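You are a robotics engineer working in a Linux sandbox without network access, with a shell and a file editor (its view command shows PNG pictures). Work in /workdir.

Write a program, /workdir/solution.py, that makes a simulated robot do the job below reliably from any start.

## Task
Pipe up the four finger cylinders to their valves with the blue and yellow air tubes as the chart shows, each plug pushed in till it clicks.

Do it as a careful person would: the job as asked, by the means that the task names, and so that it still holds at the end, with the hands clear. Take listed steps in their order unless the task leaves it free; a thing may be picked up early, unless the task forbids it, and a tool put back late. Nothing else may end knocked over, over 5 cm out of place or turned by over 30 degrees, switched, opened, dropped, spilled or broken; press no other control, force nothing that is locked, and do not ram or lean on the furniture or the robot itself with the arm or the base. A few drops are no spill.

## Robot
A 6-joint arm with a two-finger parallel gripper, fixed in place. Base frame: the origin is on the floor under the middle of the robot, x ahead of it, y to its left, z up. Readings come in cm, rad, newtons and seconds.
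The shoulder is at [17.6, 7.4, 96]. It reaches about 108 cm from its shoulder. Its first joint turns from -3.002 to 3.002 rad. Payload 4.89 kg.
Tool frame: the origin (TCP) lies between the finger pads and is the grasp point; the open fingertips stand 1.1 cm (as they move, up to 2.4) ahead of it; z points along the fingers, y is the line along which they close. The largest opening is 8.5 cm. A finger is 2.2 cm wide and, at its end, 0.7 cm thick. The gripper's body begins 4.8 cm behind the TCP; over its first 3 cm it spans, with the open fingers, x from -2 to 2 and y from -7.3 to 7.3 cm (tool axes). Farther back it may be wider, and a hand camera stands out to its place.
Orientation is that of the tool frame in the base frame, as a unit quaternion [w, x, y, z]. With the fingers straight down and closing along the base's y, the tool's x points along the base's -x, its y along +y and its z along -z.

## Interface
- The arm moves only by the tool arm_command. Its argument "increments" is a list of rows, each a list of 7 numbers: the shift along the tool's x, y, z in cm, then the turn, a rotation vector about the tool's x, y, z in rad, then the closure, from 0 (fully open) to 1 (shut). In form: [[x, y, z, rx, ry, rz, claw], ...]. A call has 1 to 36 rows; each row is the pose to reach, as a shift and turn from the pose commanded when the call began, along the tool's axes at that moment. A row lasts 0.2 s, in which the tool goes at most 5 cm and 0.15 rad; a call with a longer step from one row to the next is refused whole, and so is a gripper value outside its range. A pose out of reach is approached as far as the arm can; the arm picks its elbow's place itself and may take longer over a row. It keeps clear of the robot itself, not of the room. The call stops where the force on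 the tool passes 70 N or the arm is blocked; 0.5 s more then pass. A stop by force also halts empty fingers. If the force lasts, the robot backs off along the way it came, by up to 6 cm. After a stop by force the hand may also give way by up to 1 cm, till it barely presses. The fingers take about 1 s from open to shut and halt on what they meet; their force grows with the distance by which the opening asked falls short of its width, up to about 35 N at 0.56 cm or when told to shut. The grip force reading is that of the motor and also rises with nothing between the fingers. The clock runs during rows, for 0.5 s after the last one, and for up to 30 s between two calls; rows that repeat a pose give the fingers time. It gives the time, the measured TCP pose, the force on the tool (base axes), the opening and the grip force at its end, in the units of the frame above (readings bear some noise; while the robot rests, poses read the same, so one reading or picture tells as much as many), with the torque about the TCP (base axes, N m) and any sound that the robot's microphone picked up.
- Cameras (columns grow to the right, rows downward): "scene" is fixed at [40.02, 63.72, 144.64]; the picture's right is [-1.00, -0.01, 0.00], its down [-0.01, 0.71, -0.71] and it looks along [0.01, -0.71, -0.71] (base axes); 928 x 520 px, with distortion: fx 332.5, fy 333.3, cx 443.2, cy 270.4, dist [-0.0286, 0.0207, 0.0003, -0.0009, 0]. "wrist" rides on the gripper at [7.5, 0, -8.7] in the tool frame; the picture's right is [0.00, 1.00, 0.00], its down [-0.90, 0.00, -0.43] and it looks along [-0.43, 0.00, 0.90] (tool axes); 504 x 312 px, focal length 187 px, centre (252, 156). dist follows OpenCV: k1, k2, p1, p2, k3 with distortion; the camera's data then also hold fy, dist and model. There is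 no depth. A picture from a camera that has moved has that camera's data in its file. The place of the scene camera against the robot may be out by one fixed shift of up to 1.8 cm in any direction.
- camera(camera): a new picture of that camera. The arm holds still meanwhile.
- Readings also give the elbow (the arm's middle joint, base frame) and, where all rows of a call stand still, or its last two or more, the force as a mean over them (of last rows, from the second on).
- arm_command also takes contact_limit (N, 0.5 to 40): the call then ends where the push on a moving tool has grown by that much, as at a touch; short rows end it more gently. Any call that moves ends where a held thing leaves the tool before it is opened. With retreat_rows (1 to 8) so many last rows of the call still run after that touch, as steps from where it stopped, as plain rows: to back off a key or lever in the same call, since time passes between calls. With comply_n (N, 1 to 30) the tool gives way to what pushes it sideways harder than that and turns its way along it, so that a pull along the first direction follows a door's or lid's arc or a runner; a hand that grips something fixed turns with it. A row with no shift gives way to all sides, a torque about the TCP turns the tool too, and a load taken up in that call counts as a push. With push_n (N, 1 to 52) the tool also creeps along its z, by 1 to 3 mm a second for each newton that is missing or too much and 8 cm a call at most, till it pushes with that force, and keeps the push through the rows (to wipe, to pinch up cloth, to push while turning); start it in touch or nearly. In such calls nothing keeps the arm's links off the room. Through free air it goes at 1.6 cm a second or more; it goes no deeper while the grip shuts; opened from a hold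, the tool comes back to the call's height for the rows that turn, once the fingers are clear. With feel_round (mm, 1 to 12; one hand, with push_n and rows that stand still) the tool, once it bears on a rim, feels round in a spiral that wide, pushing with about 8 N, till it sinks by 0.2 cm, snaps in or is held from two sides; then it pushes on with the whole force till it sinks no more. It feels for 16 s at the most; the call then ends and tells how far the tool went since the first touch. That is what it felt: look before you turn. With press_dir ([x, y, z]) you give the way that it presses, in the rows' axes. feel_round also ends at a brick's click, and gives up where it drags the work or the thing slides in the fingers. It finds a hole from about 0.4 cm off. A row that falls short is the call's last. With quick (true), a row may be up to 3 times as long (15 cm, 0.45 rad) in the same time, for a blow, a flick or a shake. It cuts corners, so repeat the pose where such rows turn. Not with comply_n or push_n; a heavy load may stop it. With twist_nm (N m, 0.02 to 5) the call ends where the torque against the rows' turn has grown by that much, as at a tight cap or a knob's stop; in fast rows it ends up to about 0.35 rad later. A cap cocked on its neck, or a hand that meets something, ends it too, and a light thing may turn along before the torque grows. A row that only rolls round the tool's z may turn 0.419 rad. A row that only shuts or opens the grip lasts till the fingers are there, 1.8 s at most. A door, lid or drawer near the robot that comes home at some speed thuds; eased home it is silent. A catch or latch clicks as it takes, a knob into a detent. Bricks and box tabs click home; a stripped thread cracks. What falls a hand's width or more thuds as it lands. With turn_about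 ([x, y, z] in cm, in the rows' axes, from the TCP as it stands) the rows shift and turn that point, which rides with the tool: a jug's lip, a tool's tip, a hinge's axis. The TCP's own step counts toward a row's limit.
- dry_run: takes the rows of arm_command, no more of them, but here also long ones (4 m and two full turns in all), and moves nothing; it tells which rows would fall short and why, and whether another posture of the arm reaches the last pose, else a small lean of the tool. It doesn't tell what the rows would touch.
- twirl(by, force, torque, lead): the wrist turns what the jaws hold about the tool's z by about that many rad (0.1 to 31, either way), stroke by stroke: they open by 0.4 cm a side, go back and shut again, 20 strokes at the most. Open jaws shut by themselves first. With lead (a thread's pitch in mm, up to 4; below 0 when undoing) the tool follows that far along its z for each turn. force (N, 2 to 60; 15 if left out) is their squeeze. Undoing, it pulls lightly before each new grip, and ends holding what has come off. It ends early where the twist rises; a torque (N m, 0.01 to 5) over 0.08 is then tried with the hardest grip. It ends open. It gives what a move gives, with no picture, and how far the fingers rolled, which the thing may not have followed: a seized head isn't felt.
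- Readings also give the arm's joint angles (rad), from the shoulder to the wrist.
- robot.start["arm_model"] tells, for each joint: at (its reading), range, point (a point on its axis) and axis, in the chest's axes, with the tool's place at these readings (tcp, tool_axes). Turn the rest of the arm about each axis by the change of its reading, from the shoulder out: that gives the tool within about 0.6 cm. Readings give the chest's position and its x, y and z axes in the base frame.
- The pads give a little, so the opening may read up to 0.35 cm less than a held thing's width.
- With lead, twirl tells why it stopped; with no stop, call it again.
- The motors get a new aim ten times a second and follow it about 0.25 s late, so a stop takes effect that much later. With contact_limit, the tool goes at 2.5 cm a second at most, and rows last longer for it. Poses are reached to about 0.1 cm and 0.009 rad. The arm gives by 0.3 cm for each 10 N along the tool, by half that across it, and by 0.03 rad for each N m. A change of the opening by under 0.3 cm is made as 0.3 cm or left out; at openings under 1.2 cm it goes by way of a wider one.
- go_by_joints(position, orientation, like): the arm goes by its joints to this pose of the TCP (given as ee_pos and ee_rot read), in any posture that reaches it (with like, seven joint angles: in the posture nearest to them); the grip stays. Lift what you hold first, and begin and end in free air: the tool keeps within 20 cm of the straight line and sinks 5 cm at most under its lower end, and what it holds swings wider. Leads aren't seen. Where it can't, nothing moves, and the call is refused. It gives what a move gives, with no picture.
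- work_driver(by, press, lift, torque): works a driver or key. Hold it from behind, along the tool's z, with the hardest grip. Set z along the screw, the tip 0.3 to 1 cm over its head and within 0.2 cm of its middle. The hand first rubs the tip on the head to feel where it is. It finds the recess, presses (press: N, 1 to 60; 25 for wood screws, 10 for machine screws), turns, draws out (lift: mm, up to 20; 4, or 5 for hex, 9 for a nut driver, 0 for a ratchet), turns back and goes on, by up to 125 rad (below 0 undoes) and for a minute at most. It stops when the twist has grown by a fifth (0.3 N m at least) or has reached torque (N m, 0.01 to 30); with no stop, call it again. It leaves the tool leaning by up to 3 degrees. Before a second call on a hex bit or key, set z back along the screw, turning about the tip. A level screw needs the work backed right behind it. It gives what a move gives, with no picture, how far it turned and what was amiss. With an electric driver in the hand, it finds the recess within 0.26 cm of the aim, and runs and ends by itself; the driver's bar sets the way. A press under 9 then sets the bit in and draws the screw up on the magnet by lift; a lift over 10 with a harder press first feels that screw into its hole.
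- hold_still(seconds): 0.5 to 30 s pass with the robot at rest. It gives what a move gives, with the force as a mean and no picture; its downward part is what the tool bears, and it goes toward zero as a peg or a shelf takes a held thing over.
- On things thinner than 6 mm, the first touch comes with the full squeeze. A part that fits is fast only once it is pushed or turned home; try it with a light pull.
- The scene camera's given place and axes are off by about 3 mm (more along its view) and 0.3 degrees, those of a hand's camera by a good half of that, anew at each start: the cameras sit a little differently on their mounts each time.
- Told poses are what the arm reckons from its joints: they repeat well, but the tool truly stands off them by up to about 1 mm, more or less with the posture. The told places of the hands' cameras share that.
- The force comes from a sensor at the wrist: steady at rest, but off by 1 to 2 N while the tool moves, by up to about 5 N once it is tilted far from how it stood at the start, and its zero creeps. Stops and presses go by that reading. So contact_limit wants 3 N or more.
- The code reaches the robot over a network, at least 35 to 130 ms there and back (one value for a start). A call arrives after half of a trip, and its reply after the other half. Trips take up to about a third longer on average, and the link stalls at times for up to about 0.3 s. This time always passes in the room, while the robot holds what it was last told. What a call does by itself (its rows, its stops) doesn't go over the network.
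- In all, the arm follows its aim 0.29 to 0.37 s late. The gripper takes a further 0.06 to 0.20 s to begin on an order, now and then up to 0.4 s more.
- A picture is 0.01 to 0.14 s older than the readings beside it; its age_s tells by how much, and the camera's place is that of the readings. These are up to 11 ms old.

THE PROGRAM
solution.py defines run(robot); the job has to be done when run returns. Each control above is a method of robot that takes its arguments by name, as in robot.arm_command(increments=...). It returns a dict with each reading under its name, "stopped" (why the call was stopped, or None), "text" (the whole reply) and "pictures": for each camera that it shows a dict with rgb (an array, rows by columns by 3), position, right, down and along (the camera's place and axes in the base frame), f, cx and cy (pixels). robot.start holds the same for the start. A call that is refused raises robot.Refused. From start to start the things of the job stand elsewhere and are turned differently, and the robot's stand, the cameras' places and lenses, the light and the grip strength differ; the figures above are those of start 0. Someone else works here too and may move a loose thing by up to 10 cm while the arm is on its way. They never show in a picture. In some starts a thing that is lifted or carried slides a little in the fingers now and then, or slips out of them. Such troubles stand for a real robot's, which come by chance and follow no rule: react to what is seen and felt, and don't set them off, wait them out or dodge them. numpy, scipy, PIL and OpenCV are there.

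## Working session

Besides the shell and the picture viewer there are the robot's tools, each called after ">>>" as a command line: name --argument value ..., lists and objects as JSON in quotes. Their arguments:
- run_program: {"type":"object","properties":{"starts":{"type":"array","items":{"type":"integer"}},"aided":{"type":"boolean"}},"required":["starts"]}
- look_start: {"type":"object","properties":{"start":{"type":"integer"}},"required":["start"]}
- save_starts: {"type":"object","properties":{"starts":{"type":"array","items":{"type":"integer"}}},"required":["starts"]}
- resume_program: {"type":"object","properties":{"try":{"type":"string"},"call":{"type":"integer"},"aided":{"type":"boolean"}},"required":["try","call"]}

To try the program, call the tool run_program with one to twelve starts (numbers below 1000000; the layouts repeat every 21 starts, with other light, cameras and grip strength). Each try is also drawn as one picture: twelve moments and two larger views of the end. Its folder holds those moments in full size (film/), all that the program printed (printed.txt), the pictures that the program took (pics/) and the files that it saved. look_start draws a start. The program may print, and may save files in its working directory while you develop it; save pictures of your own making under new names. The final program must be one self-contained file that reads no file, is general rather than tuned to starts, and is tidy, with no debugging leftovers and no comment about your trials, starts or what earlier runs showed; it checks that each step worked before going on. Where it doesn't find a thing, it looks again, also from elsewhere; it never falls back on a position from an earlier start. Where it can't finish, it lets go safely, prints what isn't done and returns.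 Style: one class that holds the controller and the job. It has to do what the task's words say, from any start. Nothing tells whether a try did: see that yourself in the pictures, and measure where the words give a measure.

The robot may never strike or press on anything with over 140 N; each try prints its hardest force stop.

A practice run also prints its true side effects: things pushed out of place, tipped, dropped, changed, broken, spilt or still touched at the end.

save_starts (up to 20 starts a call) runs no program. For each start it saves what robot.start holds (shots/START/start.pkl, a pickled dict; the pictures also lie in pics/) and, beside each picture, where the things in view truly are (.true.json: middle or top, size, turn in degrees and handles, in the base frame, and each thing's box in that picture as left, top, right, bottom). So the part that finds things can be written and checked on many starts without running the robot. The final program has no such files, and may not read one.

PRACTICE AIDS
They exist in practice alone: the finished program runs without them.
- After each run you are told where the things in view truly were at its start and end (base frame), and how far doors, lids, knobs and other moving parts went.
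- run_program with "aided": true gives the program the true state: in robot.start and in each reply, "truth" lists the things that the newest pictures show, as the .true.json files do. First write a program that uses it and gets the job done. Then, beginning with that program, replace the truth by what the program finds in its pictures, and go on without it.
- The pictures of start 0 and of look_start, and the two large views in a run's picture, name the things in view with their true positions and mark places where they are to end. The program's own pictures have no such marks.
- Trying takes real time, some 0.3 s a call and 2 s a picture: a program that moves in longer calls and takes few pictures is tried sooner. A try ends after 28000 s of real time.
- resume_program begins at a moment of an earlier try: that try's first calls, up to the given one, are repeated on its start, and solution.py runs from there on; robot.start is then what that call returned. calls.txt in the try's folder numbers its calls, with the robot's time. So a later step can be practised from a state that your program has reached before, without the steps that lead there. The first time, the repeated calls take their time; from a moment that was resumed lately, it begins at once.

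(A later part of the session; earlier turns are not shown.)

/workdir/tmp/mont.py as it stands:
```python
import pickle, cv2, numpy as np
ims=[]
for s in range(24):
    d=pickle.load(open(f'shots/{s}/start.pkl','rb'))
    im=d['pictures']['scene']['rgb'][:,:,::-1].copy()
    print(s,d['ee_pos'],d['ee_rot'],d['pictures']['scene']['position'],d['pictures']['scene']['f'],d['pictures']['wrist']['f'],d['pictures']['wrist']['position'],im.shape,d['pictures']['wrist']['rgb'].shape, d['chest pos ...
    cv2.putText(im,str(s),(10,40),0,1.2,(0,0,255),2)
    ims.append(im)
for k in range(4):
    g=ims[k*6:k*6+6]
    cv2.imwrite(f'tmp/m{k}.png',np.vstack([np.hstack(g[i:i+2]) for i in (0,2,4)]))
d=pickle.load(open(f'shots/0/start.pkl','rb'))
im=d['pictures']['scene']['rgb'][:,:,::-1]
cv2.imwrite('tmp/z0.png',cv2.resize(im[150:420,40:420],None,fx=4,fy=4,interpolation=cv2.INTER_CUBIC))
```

```bash
cd /workdir && ls -la . src dev tmp && cat src/a_head.py
```

```text
.:
total 40
drwxr-xr-x  9 agent agent 4096 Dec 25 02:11 .
drwxr-xr-x 22 root  root  4096 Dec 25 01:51 ..
drwxr-xr-x  2 agent agent 4096 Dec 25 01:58 dev
drwxr-xr-x  2 agent agent 4096 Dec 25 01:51 pics
drwxr-xr-x 16 agent agent 4096 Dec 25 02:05 runs
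drwxr-xr-x 26 agent agent 4096 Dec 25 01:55 shots
-rw-r--r--  1 agent agent 2879 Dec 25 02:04 solution.py
drwxr-xr-x  2 agent agent 4096 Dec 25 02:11 src
drwxr-xr-x  3 agent agent 4096 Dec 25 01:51 start0
drwxr-xr-x  2 agent agent 4096 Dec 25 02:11 tmp

dev:
total 20
drwxr-xr-x 2 agent agent 4096 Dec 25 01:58 .
drwxr-xr-x 9 agent agent 4096 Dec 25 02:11 ..
-rw-r--r-- 1 agent agent 2533 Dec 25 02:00 base.py
-rw-r--r-- 1 agent agent  894 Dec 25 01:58 geo.py
-rw-r--r-- 1 agent agent  689 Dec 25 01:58 mont.py

src:
total 40
drwxr-xr-x 2 agent agent  4096 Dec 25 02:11 .
drwxr-xr-x 9 agent agent  4096 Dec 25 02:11 ..
-rw-r--r-- 1 agent agent  9593 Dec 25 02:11 a_head.py
-rw-r--r-- 1 agent agent 19796 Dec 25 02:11 c_see.py

tmp:
total 20828
drwxr-xr-x 2 agent agent    4096 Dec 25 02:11 .
drwxr-xr-x 9 agent agent    4096 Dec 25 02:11 ..
-rw-r--r-- 1 agent agent 2739533 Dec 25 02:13 a.png
-rw-r--r-- 1 agent agent 1382074 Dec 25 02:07 b.png
-rw-r--r-- 1 agent agent    1447 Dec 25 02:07 g.py
-rw-r--r-- 1 agent agent    1888 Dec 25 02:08 g2.py
-rw-r--r-- 1 agent agent 3962595 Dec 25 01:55 m0.png
-rw-r--r-- 1 agent agent 3940957 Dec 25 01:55 m1.png
-rw-r--r-- 1 agent agent 3873288 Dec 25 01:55 m2.png
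-rw-r--r-- 1 agent agent 3710608 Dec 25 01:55 m3.png
-rw-r--r-- 1 agent agent     782 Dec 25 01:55 mont.py
-rw-r--r-- 1 agent agent    1813 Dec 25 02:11 t1.py
-rw-r--r-- 1 agent agent 1682773 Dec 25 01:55 z0.png
"""Pipe four finger cylinders to their valves with blue and yellow air tubes.

The hand camera finds the plate, the chart and the plugs. A plug is taken by its
barrel with the hand leaning along it, stood upright over its port and pushed in
till the microphone hears it snap. Lengths are in cm, angles in rad.
"""
from itertools import combinations, permutations, product
from types import SimpleNamespace

import cv2
import numpy as np
from scipy import ndimage, sparse
from scipy.optimize import least_squares
from scipy.sparse.csgraph import dijkstra
from scipy.spatial import cKDTree
from scipy.spatial.transform import Rotation

UP = np.array([0.0, 0.0, 1.0])
TABLE = 74.0

# The plate's frame: origin on the table under its middle, x to the rear, y to the left.
VALVE_Y = (9.6, 3.2, -3.2, -9.6)
CYLINDER_Y = (12.6, 4.2, -4.2, -12.6)
PORTS = {}
for index in range(4):
    PORTS["1234"[index], "blue"] = np.array([-11.6, VALVE_Y[index], 7.55])
    PORTS["1234"[index], "yellow"] = np.array([-7.6, VALVE_Y[index], 7.55])
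    PORTS["ABCD"[index], "blue"] = np.array([0.7, CYLINDER_Y[index], 7.15])
    PORTS["ABCD"[index], "yellow"] = np.array([8.0, CYLINDER_Y[index], 7.15])
# Blocks that stand on the table: x from, x to, y of the middle, half width, top, shade.
BLOCKS = [(-17.0, 17.0, 0.0, 17.5, 0.8, 0.8), (-13.1, -6.1, 0.0, 12.2, 2.6, 0.6),
          (-12.1, -9.0, 0.0, 15.0, 2.2, None)]
for index in range(4):
    BLOCKS += [(-13.1, -6.1, VALVE_Y[index], 1.3, 5.6, 0.55),
               (-15.8, -13.1, VALVE_Y[index], 1.35, 5.9, 0.1),
               (-15.5, -13.4, VALVE_Y[index], 1.05, 5.92, 0.85),
               (-0.7, 1.8, CYLINDER_Y[index], 2.0, 5.1, 0.2),
               (1.8, 6.8, CYLINDER_Y[index], 1.9, 5.0, 0.7),
               (6.8, 9.3, CYLINDER_Y[index], 2.0, 5.1, 0.2),
               (9.3, 12.6, CYLINDER_Y[index], 0.8, 3.8, None),
               (12.6, 14.2, CYLINDER_Y[index], 1.1, 6.5, 0.1)]
BLOCKS += [(x - 0.8, x + 0.8, y, 0.8, z, None) for x, y, z in PORTS.values()]
TABLE_FRONT, TABLE_BACK, TABLE_SIDE = -23.0, 48.0, 70.0

# The chart: its size and slope, and its blue dots from its lower left corner.
CHART_SIZE = (42.4, 30.3)
CHART_SLOPE = np.radians(60.0)
CHART_VALVES = np.array([[x, 5.9] for x in (6.55, 11.55, 16.6, 21.6)])
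CHART_CYLINDERS = np.array([[x, 16.2] for x in (4.15, 10.75, 17.35, 23.95)])

# A plug along its axis, from its middle towards its tip: from, to, radius.
STEM, NUT, BARREL = (0.55, 1.9, 0.29), (0.05, 0.55, 0.74), (-1.95, 0.05, 0.7)
BOOT, TUBE = (-2.45, -1.95, 0.32), (-3.6, -2.45, 0.2)
TIP = 1.95
TUBE_LENGTH = 34.0

# The arm: first axis, sideways offset of the wrist, links, joint ranges.
ARM_BASE = np.array([6.0, 0.0, 96.0])
WRIST_OFFSET, UPPER_ARM, FOREARM, WRIST_LINK, HAND_LENGTH = 13.4, 42.5, 39.2, 10.0, 24.2
JOINT_LOW = np.array([-2.9, -1.6, 0.2, -1.05, 0.3, -2.97])
JOINT_HIGH = np.array([2.9, 1.9, 2.78, 4.65, 2.84, 2.97])
CAMERA_PLACE = np.array([7.5, 0.0, -8.7])
CAMERA_AXES = np.array([[0.0, 1.0, 0.0], [-0.903, 0.0, -0.43], [-0.43, 0.0, 0.903]])
FULL_OPENING = 8.5


def unit(vector):
    vector = np.asarray(vector, float)
    return vector / np.maximum(np.linalg.norm(vector, axis=-1, keepdims=True), 1e-9)


def turn(rotation_vector):
    return Rotation.from_rotvec(rotation_vector).as_matrix()


def heading(angle):
    return np.array([np.cos(angle), np.sin(angle), 0.0])


def frame(z, x):
    """The axes (columns) with this z and with x as near as may be to the given one."""
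    z = unit(z)
    x = unit(x - z * np.dot(x, z))
    return np.column_stack([x, np.cross(z, x), z])


def angle_between(a, b):
    return np.arccos(np.clip(np.dot(unit(a), unit(b)), -1.0, 1.0))


def ramp(value, low, high):
    return np.clip((value - low) / (high - low), 0.0, 1.0)


def posture(position, axes):
    """The joint angles (elbow up) for a tool pose and the arm's joint places, or None."""
    wrist = position - HAND_LENGTH * axes[:, 2]
    x, y, _ = wrist - ARM_BASE
    if np.hypot(x, y) < WRIST_OFFSET + 5.0:
        return None
    pan = np.arctan2(y, x) - np.arcsin(WRIST_OFFSET / np.hypot(x, y))
    out, across = heading(pan), heading(pan + np.pi / 2)
    link = unit(np.cross(axes[:, 2], across))
    knuckle = wrist - WRIST_LINK * link
    far, high = (knuckle - ARM_BASE) @ out, knuckle[2] - ARM_BASE[2]
    cosine = (far ** 2 + high ** 2 - UPPER_ARM ** 2 - FOREARM ** 2) / (2 * UPPER_ARM * FOREARM)
    if abs(cosine) > 1.0:
        return None
    bend = np.arccos(cosine)
    lift = np.arctan2(far, high) - np.arctan2(FOREARM * np.sin(bend), UPPER_ARM + FOREARM * cosine)
    joints = np.array([pan, lift, bend, lift + bend + np.arctan2(link[2], link @ out),
                       np.arccos(axes[:, 2] @ across),
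                       np.arctan2(np.cross(axes[:, 0], link) @ axes[:, 2], -link @ axes[:, 0])])
    if np.any(joints < JOINT_LOW) or np.any(joints > JOINT_HIGH):
        return None
    elbow = ARM_BASE + UPPER_ARM * (out * np.sin(lift) + UP * np.cos(lift))
    return SimpleNamespace(joints=joints, wrist=wrist, knuckle=knuckle, elbow=elbow, across=across)


def fingertip(opening):
    """How far the fingertips stand ahead of the TCP."""
    return np.sqrt(5.715 ** 2 - (opening / 2 - 0.49) ** 2) - 3.25


def hand_bars(opening):
    """The jaws' parts as bars in the tool's y-z plane: two ends, half thickness, half width."""
    tip, half = fingertip(opening), opening / 2
    swing = np.arcsin(3.76 / 5.715) - np.arcsin((half - 0.49) / 5.715)
    joint = (3.06 + 3.17 * np.cos(swing - 0.12), -8.3 + 3.17 * np.sin(swing - 0.12))
    pivot, heel = (half + 0.78, tip - 4.5), (half + 2.57, tip - 5.1)
    bars = [((half + 0.36, tip - 0.36), (half + 0.36, tip - 3.9), 0.36, 1.1),
            ((half + 0.75, tip - 2.2), (half + 0.95, tip - 4.2), 0.4, 0.8),
            (pivot, heel, 0.65, 1.35), ((1.27, -7.66), pivot, 0.62, 1.95),
            (joint, heel, 0.65, 1.35), ((3.06, -8.3), joint, 0.65, 0.8)]
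    mirrored = [((-a[0], a[1]), (-b[0], b[1]), thick, wide) for a, b, thick, wide in bars]
    return bars + mirrored + [((-1.2, -5.6), (1.2, -5.6), 0.8, 1.7), ((-2.4, -8.2), (2.4, -8.2), 1.3, 2.0)]


def hand_balls(opening):
    """Balls (x, y, z, radius) in the tool frame that stand for the hand and its camera."""
    balls = []
    for start, end, thick, wide in hand_bars(opening):
        count = int(np.hypot(*np.subtract(end, start)) / (1.8 * thick)) + 2
        side = max(wide - 0.8 * thick, 0.0)
        balls += [(x, y, z, thick) for y, z in np.linspace(start, end, count) for x in (-side, 0.0, side)]
    balls += [(0.0, 0.0, z, 4.0) for z in (-12.0, -15.0, -18.0, -21.0, -24.0)] + [(0.0, 0.0, -26.5, 4.2)]
    balls += [(x, y, -10.0, 1.3) for x, y in 2.6 * np.array([heading(a)[:2] for a in np.arange(8) * np.pi / 4])]
    balls += [(-4.6, y, z, 1.3) for y in (-1.2, 1.2) for z in (-9.2, -11.4)]
    balls += [(8.1, y, -9.9, 1.9) for y in (-0.7, 0.7)] + [(4.6, 0.0, -11.8, 0.7), (5.8, 0.0, -11.2, 0.7)]
    return np.array(balls)


def project(view, points):
    """Pixel places (column, row) and depths of points."""
    local = (points - view.position) @ view.axes.T
    depth = np.maximum(local[..., 2], 1e-3)
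    return view.centre + view.focal * local[..., :2] / depth[..., None], depth


def rays(view, pixels):
    local = (np.asarray(pixels, float) - view.centre) / view.focal
    return unit(np.concatenate([local, np.ones_like(local[..., :1])], -1) @ view.axes)


def on_level(view, pixels, height):
    directions = rays(view, pixels)
    return view.position + directions * ((height - view.position[2]) / np.minimum(directions[..., 2:], -0.05))


def sample(image, pixels):
    """An image's values at pixel places, zero outside it."""
    flat = pixels.reshape(-1, 2)
    values = ndimage.map_coordinates(image, [flat[:, 1], flat[:, 0]], order=1, mode="constant")
    return values.reshape(pixels.shape[:-1])


def cylinder_cover(directions, origin, middle, axis, part, blur):
    """How far each ray is covered by a round part of a plug, and where along the plug it enters."""
    start, end, radius = part
    cosine = directions @ axis
    sine = np.sqrt(np.maximum(1.0 - cosine ** 2, 1e-4))
    offset = origin - middle
    aside = (directions @ np.cross(axis, offset)) / sine
    station = (offset @ axis - cosine * (directions @ offset)) / sine ** 2
    chord = np.sqrt(np.maximum(radius ** 2 - aside ** 2, 0.0))
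    beyond = np.maximum(np.maximum(start - station, station - end), 0.0) * sine
    inside = np.minimum(station - start, end - station) * sine + chord * np.abs(cosine)
    cap = (1.0 - np.hypot(aside / radius, beyond / (radius * np.abs(cosine) + 1e-3))) * radius
    margin = np.minimum(radius - np.abs(aside), np.maximum(inside, cap))
    return 0.5 + 0.5 * np.tanh(margin / blur), station * sine - chord * cosine, sine


def plug_cover(directions, origin, middle, axis, blur):
    """How far each ray sees a plug's coloured parts and its brass parts."""
    stem, _, _ = cylinder_cover(directions, origin, middle, axis, STEM, blur)
    nut, entry, sine = cylinder_cover(directions, origin, middle, axis, NUT, blur)
    plastic = np.max([cylinder_cover(directions, origin, middle, axis, part, blur)[0]
                      for part in (BARREL, BOOT, TUBE)], axis=0)
    brass = np.maximum(stem, nut)
    in_front = 0.5 + 0.5 * np.tanh((entry - NUT[0] * sine) / blur)
    whole = np.minimum(plastic + brass, 1.0)
    share = brass * (1.0 - plastic * (1.0 - in_front))
    return whole - share, share


class Unfinished(Exception):
    """A step of the job could not be done."""


class Piper:
    """The controller and the job."""
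```

```bash
cd /workdir && cat src/c_see.py && cat dev/base.py dev/geo.py dev/mont.py tmp/t1.py
```

```text
    # ------------------------------------------------------------------ pictures

    def make_view(self, picture, opening):
        """A hand picture with its colour maps and the part that the hand leaves free."""
        rgb = picture["rgb"].astype(np.float32)
        view = SimpleNamespace(rgb=rgb, focal=picture["f"], told_position=np.array(picture["position"], float),
                               told_axes=np.array([picture[k] for k in ("right", "down", "along")], float),
                               centre=np.array([picture["cx"], picture["cy"]]) - 0.5)
        self.mount(view)
        hidden = np.zeros(rgb.shape[:2], np.uint8)
        for start, end, thick, wide in hand_bars(opening):
            corners = np.array([(x, y + thick * np.cos(a), z + thick * np.sin(a)) for x in (-wide, wide)
                                for y, z in (start, end) for a in np.arange(8) * np.pi / 4])
            local = (corners - CAMERA_PLACE) @ CAMERA_AXES.T
            pixels = view.centre + view.focal * local[:, :2] / np.maximum(local[:, 2:], 0.5)
            cv2.fillConvexPoly(hidden, cv2.convexHull(np.round(pixels).astype(np.int32)), 1)
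        view.free = (1 - cv2.dilate(hidden, np.ones((9, 9), np.uint8))).astype(np.float32)
        red, green, blue = rgb.transpose(2, 0, 1)
        view.grey = rgb.mean(axis=2)
        level = rgb.max(axis=2) + 0.1 * np.median(view.grey[view.free > 0]) + 3.0
        view.green = (green - red) / level
        coolness, warmth = (blue - 0.5 * (red + green)) / level, (red - blue) / level
        usual = np.median(warmth[view.free > 0])
        ground = cv2.medianBlur((255 * ramp(warmth, -0.5, 1.0)).astype(np.uint8), 51) / 170.0 - 0.5
        view.colour = {"blue": ramp(coolness + 0.4 * usual, 0.05, 0.3).astype(np.float32),
                       "yellow": ramp(warmth - np.maximum(ground, usual), 0.12, 0.42).astype(np.float32)}
        return view

    def mount(self, view, error=None):
        """Place a view's camera, allowing for how it sits on its mount."""
        error = self.mount_error if error is None else error
        view.position = view.told_position + error[:3] @ view.told_axes
        view.axes = turn(error[3:]) @ view.told_axes

    def from_plate(self, points):
        return self.plate_origin + np.asarray(points, float) @ self.plate_axes.T

    def to_plate(self, points):
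        return (np.asarray(points, float) - self.plate_origin) @ self.plate_axes

    def set_plate(self, x, y, z, yaw):
        self.plate_origin, self.plate_axes = np.array([x, y, z]), turn(UP * yaw)

    # ------------------------------------------------------------------ the plate and the chart

    def find_plate(self, view):
        """Match the plate's pattern of light, dark and table green; tell how well it fits."""
        spots, shades = [], []
        for x, y in product(np.arange(-16.25, 16.5, 0.65), np.arange(-16.9, 17.0, 0.65)):
            over = [b for b in BLOCKS if b[0] <= x <= b[1] and abs(y - b[2]) <= b[3]]
            top = max(over, key=lambda block: block[4])
            if top[5] is not None:
                spots.append((x, y, top[4]))
                shades.append(top[5])
        spots, shades = np.array(spots), np.array(shades) - np.mean(shades)
        along = np.linspace(-16.0, 16.0, 17)
        rim = np.array([p for t in along for p in ((-17.0, t, 0.4), (t, 17.5, 0.4), (t, -17.5, 0.4))])
        outward = np.tile([(-1.5, 0.0, 0.0), (0.0, 1.5, 0.0), (0.0, -1.5, 0.0)], (len(along), 1))

        def scores(places, yaw, blur, stride):
            def read(image, points):
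                pixels = project(view, places[:, None] + points @ turn(UP * yaw).T)[0]
                return sample(image, pixels), sample(view.free, pixels)
            grey, free = read(cv2.GaussianBlur(np.log(view.grey + 8.0), (0, 0), blur), spots[::stride])
            grey = (grey - (grey * free).sum(1, keepdims=True) / (free.sum(1, keepdims=True) + 1e-6)) * free
            match = grey @ shades[::stride] / (np.linalg.norm(grey, axis=1) * np.linalg.norm(shades[::stride]) + 1e-6)
            outer, outer_free = read(view.green, rim + outward)
            inner, inner_free = read(view.green, rim - outward)
            return match + 0.5 * (np.clip((outer - inner) / 0.1, -1.0, 1.0) * outer_free * inner_free).mean(1)

        middle = on_level(view, view.centre - (0.0, 30.0), TABLE)
        best, yaws = np.array([middle[0], middle[1], TABLE]), (-0.2, -0.1, 0.0, 0.1, 0.2)
        for span, step, blur, stride in ((30.0, 1.2, 2.0, 7), (1.5, 0.3, 0.7, 1), (0.4, 0.1, 0.5, 1)):
            shifts = np.arange(-span, span + 1e-6, step)
            places = best + np.array([(x, y, 0.0) for x in shifts for y in shifts])
            table = np.array([scores(places, yaw, blur, stride) for yaw in yaws])
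            row, column = np.unravel_index(table.argmax(), table.shape)
            best, yaw = places[column], yaws[row]
            yaws = yaw + (yaws[1] - yaws[0]) * np.linspace(-0.6, 0.6, 7)
        self.set_plate(*best, yaw)
        return table.max()

    def find_mouth(self, view, port, span):
        """The pixel place of a port's dark mouth near where it is expected, or None."""
        circle = np.array([heading(a) for a in np.arange(16) * np.pi / 8])
        if sample(view.free, project(view, port + 1.2 * circle)[0]).min() < 0.99:
            return None
        middle = port
        for reach in (span, span / 6):
            shifts = np.linspace(-reach, reach, 13)
            places = middle + np.array([(x, y, 0.0) for x in shifts for y in shifts])
            hole, ring = (np.log(sample(view.grey, project(view, places[:, None] + radius * circle)[0]) + 10.0)
                          for radius in (0.2, 0.52))
            step = ring - hole
            score = step.mean(1) - 0.7 * step.std(1) - 0.7 * hole.std(1)
            middle = places[score.argmax()]
        return project(view, middle)[0] if score.max() > 0.15 else None

    def calibrate(self, views):
        """Fit the plate's place and the camera's seat to the ports seen; tell their count and misfit."""
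        spread = np.array([0.25, 0.25, 0.25, 0.005, 0.005, 0.005])
        yaw = np.arctan2(self.plate_axes[1, 0], self.plate_axes[0, 0])
        state = np.concatenate([self.plate_origin, [yaw], self.mount_error])

        def misfit(values):
            self.set_plate(*values[:4])
            for view in views:
                self.mount(view, values[4:])
            errors = [project(view, self.from_plate(ports))[0] - pixels for view, ports, pixels in sights]
            return np.concatenate([np.concatenate(errors).ravel() / 0.5, values[4:] / spread,
                                   [(values[2] - TABLE) / 0.1]])

        for span in (0.6, 0.3):
            sights = []
            for view in views:
                found = [(port, self.find_mouth(view, self.from_plate(port), span)) for port in PORTS.values()]
                found = [pair for pair in found if pair[1] is not None]
                if found:
                    sights.append((view, *map(np.array, zip(*found))))
            if not sights:
                return 0, np.inf
            state = least_squares(misfit, state, loss="soft_l1", x_scale="jac").x
            errors = misfit(state)[:-7] * 0.5
        self.mount_error = state[4:]
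        return len(errors) // 2, np.median(np.abs(errors))

    @staticmethod
    def chart_frame(x, y, yaw):
        """The chart's lower left corner and its axes: to the right, up its face, and out of its back."""
        right = heading(yaw - np.pi / 2)
        rising = heading(yaw) * np.cos(CHART_SLOPE) + UP * np.sin(CHART_SLOPE)
        corner = np.array([x, y, TABLE + 0.1]) - right * CHART_SIZE[0] / 2
        return corner, np.array([right, rising, np.cross(rising, right)])

    def find_chart(self, view):
        """Find the chart by its blue dots and its lower edge; tell how well it fits."""
        marks = np.vstack([CHART_VALVES, CHART_CYLINDERS, [(29.5, 10.4)]])
        edge = np.column_stack([np.linspace(1.5, CHART_SIZE[0] - 1.5, 14), np.zeros(14)])
        beside = np.vstack([marks + (1.6, 0.0), marks - (1.6, 0.0)])
        best, yaws = self.from_plate([27.0, 0.0, 0.0])[:2], np.arange(-0.36, 0.37, 0.04)
        for span, step, blur in (((11.0, 24.0), 0.7, 1.2), ((0.9, 0.9), 0.15, 0.6)):
            blue = cv2.GaussianBlur(view.colour["blue"] * view.free, (0, 0), blur)
            shifts = np.array(list(product(*(np.arange(-s, s + 1e-6, step) for s in span))))
            table = []
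            for yaw in yaws:
                corner, axes = self.chart_frame(*best, yaw)
                corners = corner + np.column_stack([shifts, np.zeros(len(shifts))])

                def read(image, spots):
                    return sample(image, project(view, corners[:, None] + spots @ axes[:2])[0])
                border = np.clip((read(view.green, edge - (0.0, 1.0)) - read(view.green, edge + (0.0, 1.0))) / 0.1, -1, 1)
                table.append(read(blue, marks).mean(1) - read(blue, beside).mean(1) + 0.3 * border.mean(1))
            row, column = np.unravel_index(np.argmax(table), np.shape(table))
            best, yaw = best + shifts[column], yaws[row]
            yaws = yaw + np.linspace(-0.04, 0.04, 9)
        self.chart_corner, self.chart_axes = self.chart_frame(*best, yaw)
        return np.max(table)

    def read_chart(self, view):
        """Which cylinder each valve's line leads to, and by how much that reading beats the next."""
        steps = np.linspace(0.12, 0.88, 30)[:, None]
        blue = cv2.dilate(view.colour["blue"], np.ones((1, 2), np.uint8))
        ink = np.zeros((4, 4))
        for i, j in product(range(4), range(4)):
            line = CHART_VALVES[i] + steps * (CHART_CYLINDERS[j] - CHART_VALVES[i])
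            ink[i, j] = sample(blue, project(view, self.chart_corner + line @ self.chart_axes[:2])[0]).mean()
        ranked = sorted(permutations(range(4)), key=lambda order: -ink[range(4), order].sum())
        totals = [ink[range(4), order].sum() for order in ranked[:2]]
        return {"1234"[i]: "ABCD"[j] for i, j in enumerate(ranked[0])}, (totals[0] - totals[1]) / (totals[0] + 1e-6)

    # ------------------------------------------------------------------ plugs

    @staticmethod
    def barrel_spots(view, colour):
        """Pixel places where a colour is as broad as a plug's barrel."""
        image = view.colour[colour] * view.free
        rows, columns = np.indices(image.shape)
        depth = project(view, on_level(view, np.stack([columns, rows], -1), TABLE + 2.0))[1]
        radius = np.clip(0.62 * view.focal / depth, 1.5, 9.0)
        sizes = np.array([1.5, 2.2, 3.2, 4.5, 6.3, 9.0])
        response = np.zeros(image.shape)
        for k, size in enumerate(sizes):
            grid = np.arange(-10, 11)
            disc = ramp(size - np.hypot(*np.meshgrid(grid, grid)), -0.5, 0.5)
            weight = np.interp(radius, sizes, np.arange(len(sizes)) == k)
            response += weight * cv2.filter2D(image, -1, disc / disc.sum())
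        response = cv2.GaussianBlur(response, (0, 0), 1.2)
        peaks = (response == ndimage.maximum_filter(response, 5)) & (response > 0.5)
        return np.argwhere(peaks)[:, ::-1]

    def hidden_by_plate(self, view, point):
        line = point + np.arange(1.0, 14.0, 0.4)[:, None] * unit(view.position - point)
        return self.block_distance(line).min() < 0.0

    def plug_patches(self, views, middle, colour):
        """The pixels round a plug's place in the views that show it."""
        patches = []
        for view in views:
            pixel, depth = project(view, middle)
            if sample(view.free, pixel[None])[0] < 0.5 or self.hidden_by_plate(view, middle):
                continue
            reach = 3.6 * view.focal / depth
            rows, columns = np.nonzero(view.free)
            near = np.hypot(columns - pixel[0], rows - pixel[1]) < reach
            if reach > 42:
                near &= (rows + columns) % 2 == 0
            rows, columns = rows[near], columns[near]
            patches.append(SimpleNamespace(
                origin=view.position, directions=rays(view, np.column_stack([columns, rows])),
                blur=1.1 * depth / view.focal, blue=view.colour["blue"][rows, columns],
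                warm=view.colour["yellow"][rows, columns]))
        return patches

    @staticmethod
    def plug_misfit(patch, colour, middle, axis):
        """What a plug at this pose leaves unexplained in a patch, and how much of the patch it covers."""
        plastic, brass = plug_cover(patch.directions, patch.origin, middle, axis, patch.blur)
        if colour == "blue":
            return np.concatenate([patch.blue - plastic, 0.7 * (patch.warm - 0.8 * brass)]), plastic + brass
        return (patch.warm - plastic - 0.8 * brass) * (1.0 - 0.8 * patch.blue), plastic + brass

    def fit_plug(self, views, colour, middle, axis, steadiness=(0.0, 0.0)):
        """Refine a plug's pose against the views; steadiness holds its place and its direction."""
        for _ in range(2):
            patches = self.plug_patches(views, middle - 0.7 * axis, colour)
            if not patches:
                return None
            for patch in patches:
                near = sum(plug_cover(patch.directions, patch.origin, middle, axis, 0.45)) > 0.08
                patch.directions, patch.blue, patch.warm = patch.directions[near], patch.blue[near], patch.warm[near]
            sideways = frame(axis, np.roll(axis, 1) + (0.3, -0.5, 0.1))[:, :2]

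            def misfit(values):
                pose = middle + values[:3], unit(axis + sideways @ values[3:])
                return np.concatenate([self.plug_misfit(patch, colour, *pose)[0] for patch in patches]
                                      + [values[:3] * steadiness[0], values[3:] * steadiness[1]])

            values = least_squares(misfit, np.zeros(5), x_scale=(1, 1, 1, 0.5, 0.5), max_nfev=12,
                                   ftol=1e-3, xtol=1e-3).x
            middle, axis = middle + values[:3], unit(axis + sideways @ values[3:])
        fits = []
        for patch in patches:
            errors, cover = self.plug_misfit(patch, colour, middle, axis)
            fits.append(1.0 - (errors ** 2).sum() / ((cover ** 2).sum() + 1.0))
        return SimpleNamespace(colour=colour, middle=middle, axis=axis, fit=float(np.mean(fits)), seen=len(fits))

    def guess_axes(self, views, colour, barrel):
        """Likely directions of a plug with its barrel here: colour on the parts, none beside them."""
        turns = np.arange(300)
        rise = 1.0 - (turns + 0.5) / 150
        axes = np.array([heading(2.39996 * k) for k in turns]) * np.sqrt(1 - rise ** 2)[:, None] + rise[:, None] * UP
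        score = np.zeros(len(axes))
        for view in views:
            if self.hidden_by_plate(view, barrel):
                continue
            aside = unit(np.cross(axes, barrel - view.position))

            def read(name, along, across):
                points = barrel + along * axes + across * aside
                return sample(view.colour[name] * view.free, project(view, points)[0])
            for along in (-0.6, 0.0, 0.6):
                score += sum(read(colour, along, s * 0.45) - read(colour, along, s * 1.0) for s in (-1, 1)) / 3
            for along in (-1.6, -2.3, -3.0):
                score += read(colour, along, 0.0) - sum(read(colour, along, s) for s in (-0.6, 0.6)) / 2
            for along in (1.3, 2.1):
                score += read("yellow", along, 0.0)
            score -= read(colour, 3.6, 0.0) + read(colour, 4.2, 0.0)
        first = axes[score.argmax()]
        return [first, axes[np.where(axes @ first < 0.5, score, -np.inf).argmax()]]

    def find_plugs(self, views, colour, wanted):
        """The loose plugs of a colour that two views or more show, where wanted(point) holds."""
        sights = [(view, rays(view, self.barrel_spots(view, colour))) for view in views]
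        places = []
        for (one, first), (two, second) in combinations(sights, 2):
            for a, b in product(first, second):
                if abs(a @ b) < 0.995:
                    s, t = np.linalg.lstsq(np.column_stack([a, -b]), two.position - one.position, rcond=None)[0]
                    near, far = one.position + s * a, two.position + t * b
                    if np.linalg.norm(near - far) < 0.7 and TABLE - 6.0 < near[2] < TABLE + 20.0:
                        places.append((near + far) / 2)
        places = [p for p in places if wanted(p) and self.may_hold_plug(p)]
        support = [self.colour_support(views, colour, p) for p in places]
        plugs, tried = [], []
        for k in np.argsort(support)[::-1]:
            barrel = places[k]
            if support[k] < 0.6 or any(np.linalg.norm(barrel - p) < 0.7 for p in tried):
                continue
            tried.append(barrel)
            if any(self.overlap(plug, barrel) for plug in plugs if plug.fit > 0.7):
                continue
            for axis in self.guess_axes(views, colour, barrel):
                plug = self.fit_plug(views, colour, barrel + 0.85 * axis, axis)
                if plug and plug.seen > 1 and plug.fit > 0.45 and self.may_hold_plug(plug.middle):
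                    plugs.append(plug)
        kept = []
        for plug in sorted(plugs, key=lambda plug: -plug.fit):
            if not any(self.overlap(other, plug.middle - 0.85 * plug.axis) for other in kept):
                kept.append(plug)
        return kept

    @staticmethod
    def overlap(plug, point):
        along = np.clip((point - plug.middle) @ plug.axis, -1.7, 1.0)
        return np.linalg.norm(point - plug.middle - along * plug.axis) < 1.0

    def colour_support(self, views, colour, point):
        """How much of this colour the views that can see a point show there."""
        values = []
        for view in views:
            pixels = project(view, point + 0.35 * np.vstack([view.axes[:2], -view.axes[:2]]))[0]
            if sample(view.free, pixels).min() > 0.5 and not self.hidden_by_plate(view, point):
                values.append(sample(view.colour[colour], pixels).mean())
        return np.mean(values) if len(values) > 1 else 0.0

    def may_hold_plug(self, point):
        """Whether a loose plug's middle can be here: in free air, off the chart and the filled ports."""
        local = self.to_plate(point)
        over_table = local[0] > TABLE_FRONT + 0.3
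        return (self.block_distance(point[None])[0] > 0.25 and self.chart_distance(point[None])[0] > 0.8
                and (local[2] > 0.25 or not over_table) and TABLE_FRONT - 12.0 < local[0] < TABLE_BACK - 2.0
                and abs(local[1]) < TABLE_SIDE - 2.0)

    # ------------------------------------------------------------------ distances

    def block_distance(self, points):
        """Distance to the plate's parts and the plugs that are in; below zero inside them."""
        blocks = [block[:5] for block in BLOCKS]
        blocks += [(x - 0.7, x + 0.7, y, 0.7, z + 2.6) for x, y, z in (PORTS[port] for port in self.filled)]
        low, high, middle, half, top = np.array(blocks).T
        x, y, z = (c[:, None] for c in self.to_plate(points).T)
        gaps = np.stack([np.maximum(low - x, x - high), np.abs(y - middle) - half, z - top])
        return (np.linalg.norm(np.maximum(gaps, 0.0), axis=0) + np.minimum(gaps.max(axis=0), 0.0)).min(axis=1)

    def chart_distance(self, points):
        """Distance to the chart and the stand behind it."""
        across, rising, behind = ((points - self.chart_corner) @ self.chart_axes.T).T
        gaps = np.stack([np.abs(across - CHART_SIZE[0] / 2) - CHART_SIZE[0] / 2, rising - CHART_SIZE[1], -behind])
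        return np.linalg.norm(np.maximum(gaps, 0.0), axis=0) + np.minimum(gaps.max(axis=0), 0.0)

import numpy as np, cv2, pickle, time
from scipy.spatial.transform import Rotation as Rot

def unit(v):
    v=np.asarray(v,float); return v/np.linalg.norm(v)
def frame(z,y):
    z=unit(z); y=np.asarray(y,float); y=unit(y-z*(y@z)); return np.column_stack([np.cross(y,z),y,z])
def quat2R(q): return Rot.from_quat([q[1],q[2],q[3],q[0]]).as_matrix()

class Base:
    def __init__(s,robot):
        s.r=robot; s.last=robot.start
        s.p=np.array(s.last['ee_pos'],float); s.R=quat2R(s.last['ee_rot']); s.claw=0.0
        s.n=0
    def take(s,rep):
        s.last=rep
        s.mp=np.array(rep['ee_pos'],float); s.mR=quat2R(rep['ee_rot'])
        return rep
    def rows(s,way,step=4.0,turn=0.13):
        rows=[]; p0,R0=s.p,s.R
        for p,R,c in way:
            rv=Rot.from_matrix(R0.T@R).as_rotvec()
            n=max(1,int(np.ceil(max(np.linalg.norm(p-p0)/step,np.linalg.norm(rv)/turn))))
            for i in range(1,n+1):
                rows.append((p0+(p-p0)*i/n,R0@Rot.from_rotvec(rv*i/n).as_matrix(),c))
            p0,R0=p,R
        return rows
    def send(s,rows,**kw):
        for k in range(0,len(rows),36):
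            part=rows[k:k+36]
            inc=[[*map(float,s.R.T@(p-s.p)),*map(float,Rot.from_matrix(s.R.T@R).as_rotvec()),float(c)] for p,R,c in part]
            t=time.time()
            rep=s.take(s.r.arm_command(increments=inc,**kw))
            s.p,s.R,s.claw=part[-1]
            print('cmd',len(part),'%.1f'%rep['clock'],'aim',np.round(s.p,2),'at',rep['ee_pos'],'F',rep['force'],'T',rep['wrist_torque'],'w',rep['grip_width'],rep['grasp_force'],[l for l in rep['text'].split('\n') if l.split(':')[0] not in ('clock','ee_pos','ee_rot','force','wrist_torque','grip_width','grasp_force','joint angles','elbow','chest position','chest axes') and not l.startswith('joints allow')],[k for k in rep if k not in s.r.start])
            if rep['stopped'] or kw:
                s.p,s.R=s.mp,s.mR
                if rep['stopped']: break
        return rep
    def go(s,p,R=None,claw=None,step=4.0,turn=0.13,**kw):
        return s.send(s.rows([(np.array(p,float),s.R if R is None else R,s.claw if claw is None else claw)],step,turn),**kw)
    def pic(s,cam='wrist',name=None):
        t=time.time()
        rep=s.r.camera(camera=cam)
        d=dict(rep['pictures'][cam]); d['ee_pos']=s.last['ee_pos']; d['ee_rot']=s.last['ee_rot']; d['truth']=rep.get('truth')
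        s.n+=1
        name=name or f'{s.n:02d}'
        pickle.dump(d,open(f'v_{name}_{cam}.pkl','wb'))
        print('pic',name,cam)
        return d
import pickle,numpy as np,cv2
def load(f): return pickle.load(open(f,'rb'))
def axes(c): return np.array([c['right'],c['down'],c['along']],float)
def ray(c,u,v):
    d=axes(c).T@np.array([(u-c['cx'])/c['f'],(v-c['cy'])/c['f'],1]); return d/np.linalg.norm(d)
def proj(c,P):
    q=(np.asarray(P,float)-c['position'])@axes(c).T
    return np.stack([c['cx']+c['f']*q[...,0]/q[...,2],c['cy']+c['f']*q[...,1]/q[...,2]],-1)
def tri(obs):
    A=np.zeros((3,3));b=np.zeros(3)
    for c,u,v in obs:
        d=ray(c,u,v);M=np.eye(3)-np.outer(d,d);A+=M;b+=M@c['position']
    P=np.linalg.solve(A,b)
    return P,[np.round(proj(c,P)-(u,v),1) for c,u,v in obs]
def ortho(c,z,x0,x1,y0,y1,s):
    X,Y=np.meshgrid(np.arange(x0,x1,s),np.arange(y0,y1,s),indexing='ij')
    uv=proj(c,np.stack([X,Y,np.full_like(X,z)],-1)).astype(np.float32)
    return cv2.remap(c['rgb'],uv[...,0]-.5,uv[...,1]-.5,cv2.INTER_CUBIC)
import sys,cv2,numpy as np,pickle
out=sys.argv[1]; sc=float(sys.argv[2]); cols=int(sys.argv[3])
ims=[]
for f in sys.argv[4:]:
    im=pickle.load(open(f,'rb'))['rgb'][:,:,::-1].copy() if f.endswith('pkl') else cv2.imread(f)
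    im=cv2.resize(im,None,fx=sc,fy=sc,interpolation=cv2.INTER_CUBIC if sc>1 else cv2.INTER_AREA)
    cv2.putText(im,f.split('/')[-1][:-4],(5,18),0,0.6,(0,0,255),2)
    ims.append(im)
h=max(i.shape[0] for i in ims); w=max(i.shape[1] for i in ims)
ims=[cv2.copyMakeBorder(i,0,h-i.shape[0],0,w-i.shape[1],cv2.BORDER_CONSTANT) for i in ims]
while len(ims)%cols: ims.append(ims[0]*0)
cv2.imwrite(out,np.vstack([np.hstack(ims[i:i+cols]) for i in range(0,len(ims),cols)]))
import sys,pickle,time,json,glob
exec(open('src/a_head.py').read()+open('src/c_see.py').read())
np.set_printoptions(precision=2,suppress=True,linewidth=150)
ims=[]
for d in sorted(glob.glob('runs/005_*')):
    s=int(d.split('start')[1])
    P=Piper(); P.mount_error=np.zeros(6); P.filled=[]
    V=[P.make_view(pickle.load(open(f'{d}/v_0{i}_wrist.pkl','rb')),8.5) for i in (1,2,3,4)]
    t=time.time(); sc=P.find_plate(V[0]); o=P.plate_origin.copy(); t1=time.time()-t
    n=P.calibrate(V[1:]); t2=time.time()-t
    for v in V: P.mount(v)
    c=P.find_chart(V[0]); t3=time.time()-t
    print(s,round(sc,2),o,P.plate_origin,round(P.plate_axes[1,0],4),n[0],round(n[1],2),P.mount_error*[1,1,1,57,57,57],'chart',round(c,2),P.to_plate(P.chart_corner),P.chart_axes[0],''.join(P.read_chart(V[0])[0].values()),round(P.read_chart(V[0])[1],2),np.array([t1,t2,t3]))
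    T=[x for x in json.load(open(f'shots/{s}/pics/000_scene.true.json'))['things'] if 'plug' in x['name']]
    t=time.time(); allp=[]
    for col in ('blue','yellow'):
        pl=P.find_plugs(V,col,lambda p:True); allp+=pl
        o=[]
        for p in pl:
            e=min([p.middle-x['centre'] for x in T if x['name'].startswith(col)],key=np.linalg.norm)
            o.append(f"{p.fit:.2f}/{p.seen}"+(f"{e}" if np.linalg.norm(e)<1 else f"z{p.middle[2]:.1f}")+f"{np.degrees(p.axis[2]):.0f}")
        print('   ',col,len(pl),' '.join(o)[:230])
    print('   t',round(time.time()-t,1))
    im=V[0].rgb[:,:,::-1].astype(np.uint8).copy(); im[V[0].free==0]//=2; im[V[0].free==0]+=np.uint8([60,0,60])
    for p in allp:
        a,b=project(V[0],np.array([p.middle-2*p.axis,p.middle+2*p.axis]))[0].round().astype(int); cv2.arrowedLine(im,tuple(a),tuple(b),(0,0,255),1)
    ims.append(im)
cv2.imwrite('tmp/a.png',np.vstack([np.hstack(ims[i:i+4]) for i in (0,4,8)]))
```

```bash
cd /workdir && python3 dev/mont.py tmp/b.png 1.5 2 runs/005_start1/v_0[1-4]_wrist.pkl && ls runs/004_start11 runs/003_start11 && cat solution.py | tail -20
```

```text
runs/003_start11:
calls.txt
film
film.png
pics
printed.txt
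solution.py
v_01_wrist.pkl
v_02_wrist.pkl
v_03_wrist.pkl
v_04_wrist.pkl
v_05_wrist.pkl
v_06_wrist.pkl
v_07_wrist.pkl
v_08_wrist.pkl
v_09_wrist.pkl
v_10_wrist.pkl
v_11_scene.pkl
v_12_wrist.pkl
v_13_wrist.pkl
v_14_wrist.pkl

runs/004_start11:
calls.txt
film
film.png
pics
printed.txt
solution.py
v_01_wrist.pkl
v_02_wrist.pkl
v_03_wrist.pkl
v_04_wrist.pkl
v_05_wrist.pkl
v_06_scene.pkl
v_07_wrist.pkl
v_08_scene.pkl
v_09_wrist.pkl
v_10_wrist.pkl
v_11_wrist.pkl
v_12_wrist.pkl
v_13_scene.pkl
v_14_wrist.pkl
v_15_scene.pkl
        return s.send(s.rows([(np.array(p,float),s.R if R is None else R,s.claw if claw is None else claw)],step,turn),**kw)
    def pic(s,cam='wrist',name=None):
        t=time.time()
        rep=s.r.camera(camera=cam)
        d=dict(rep['pictures'][cam]); d['ee_pos']=s.last['ee_pos']; d['ee_rot']=s.last['ee_rot']; d['truth']=rep.get('truth')
        s.n+=1
        name=name or f'{s.n:02d}'
        pickle.dump(d,open(f'v_{name}_{cam}.pkl','wb'))
        print('pic',name,cam)
        return d

def run(robot):
    b=Base(robot)
    def look(p,tilt,yaw=0,name=None):
        R=Rot.from_euler('z',yaw,degrees=True).as_matrix()@Rot.from_euler('y',tilt,degrees=True).as_matrix()@frame([0,0,-1],[0,1,0])
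        b.go(p,R,step=4.9); b.pic(name=name)
    look([62,-8,114],0)
    look([66,-8,100],8)
    look([66,16,97],8)
    look([66,-32,97],8)
```

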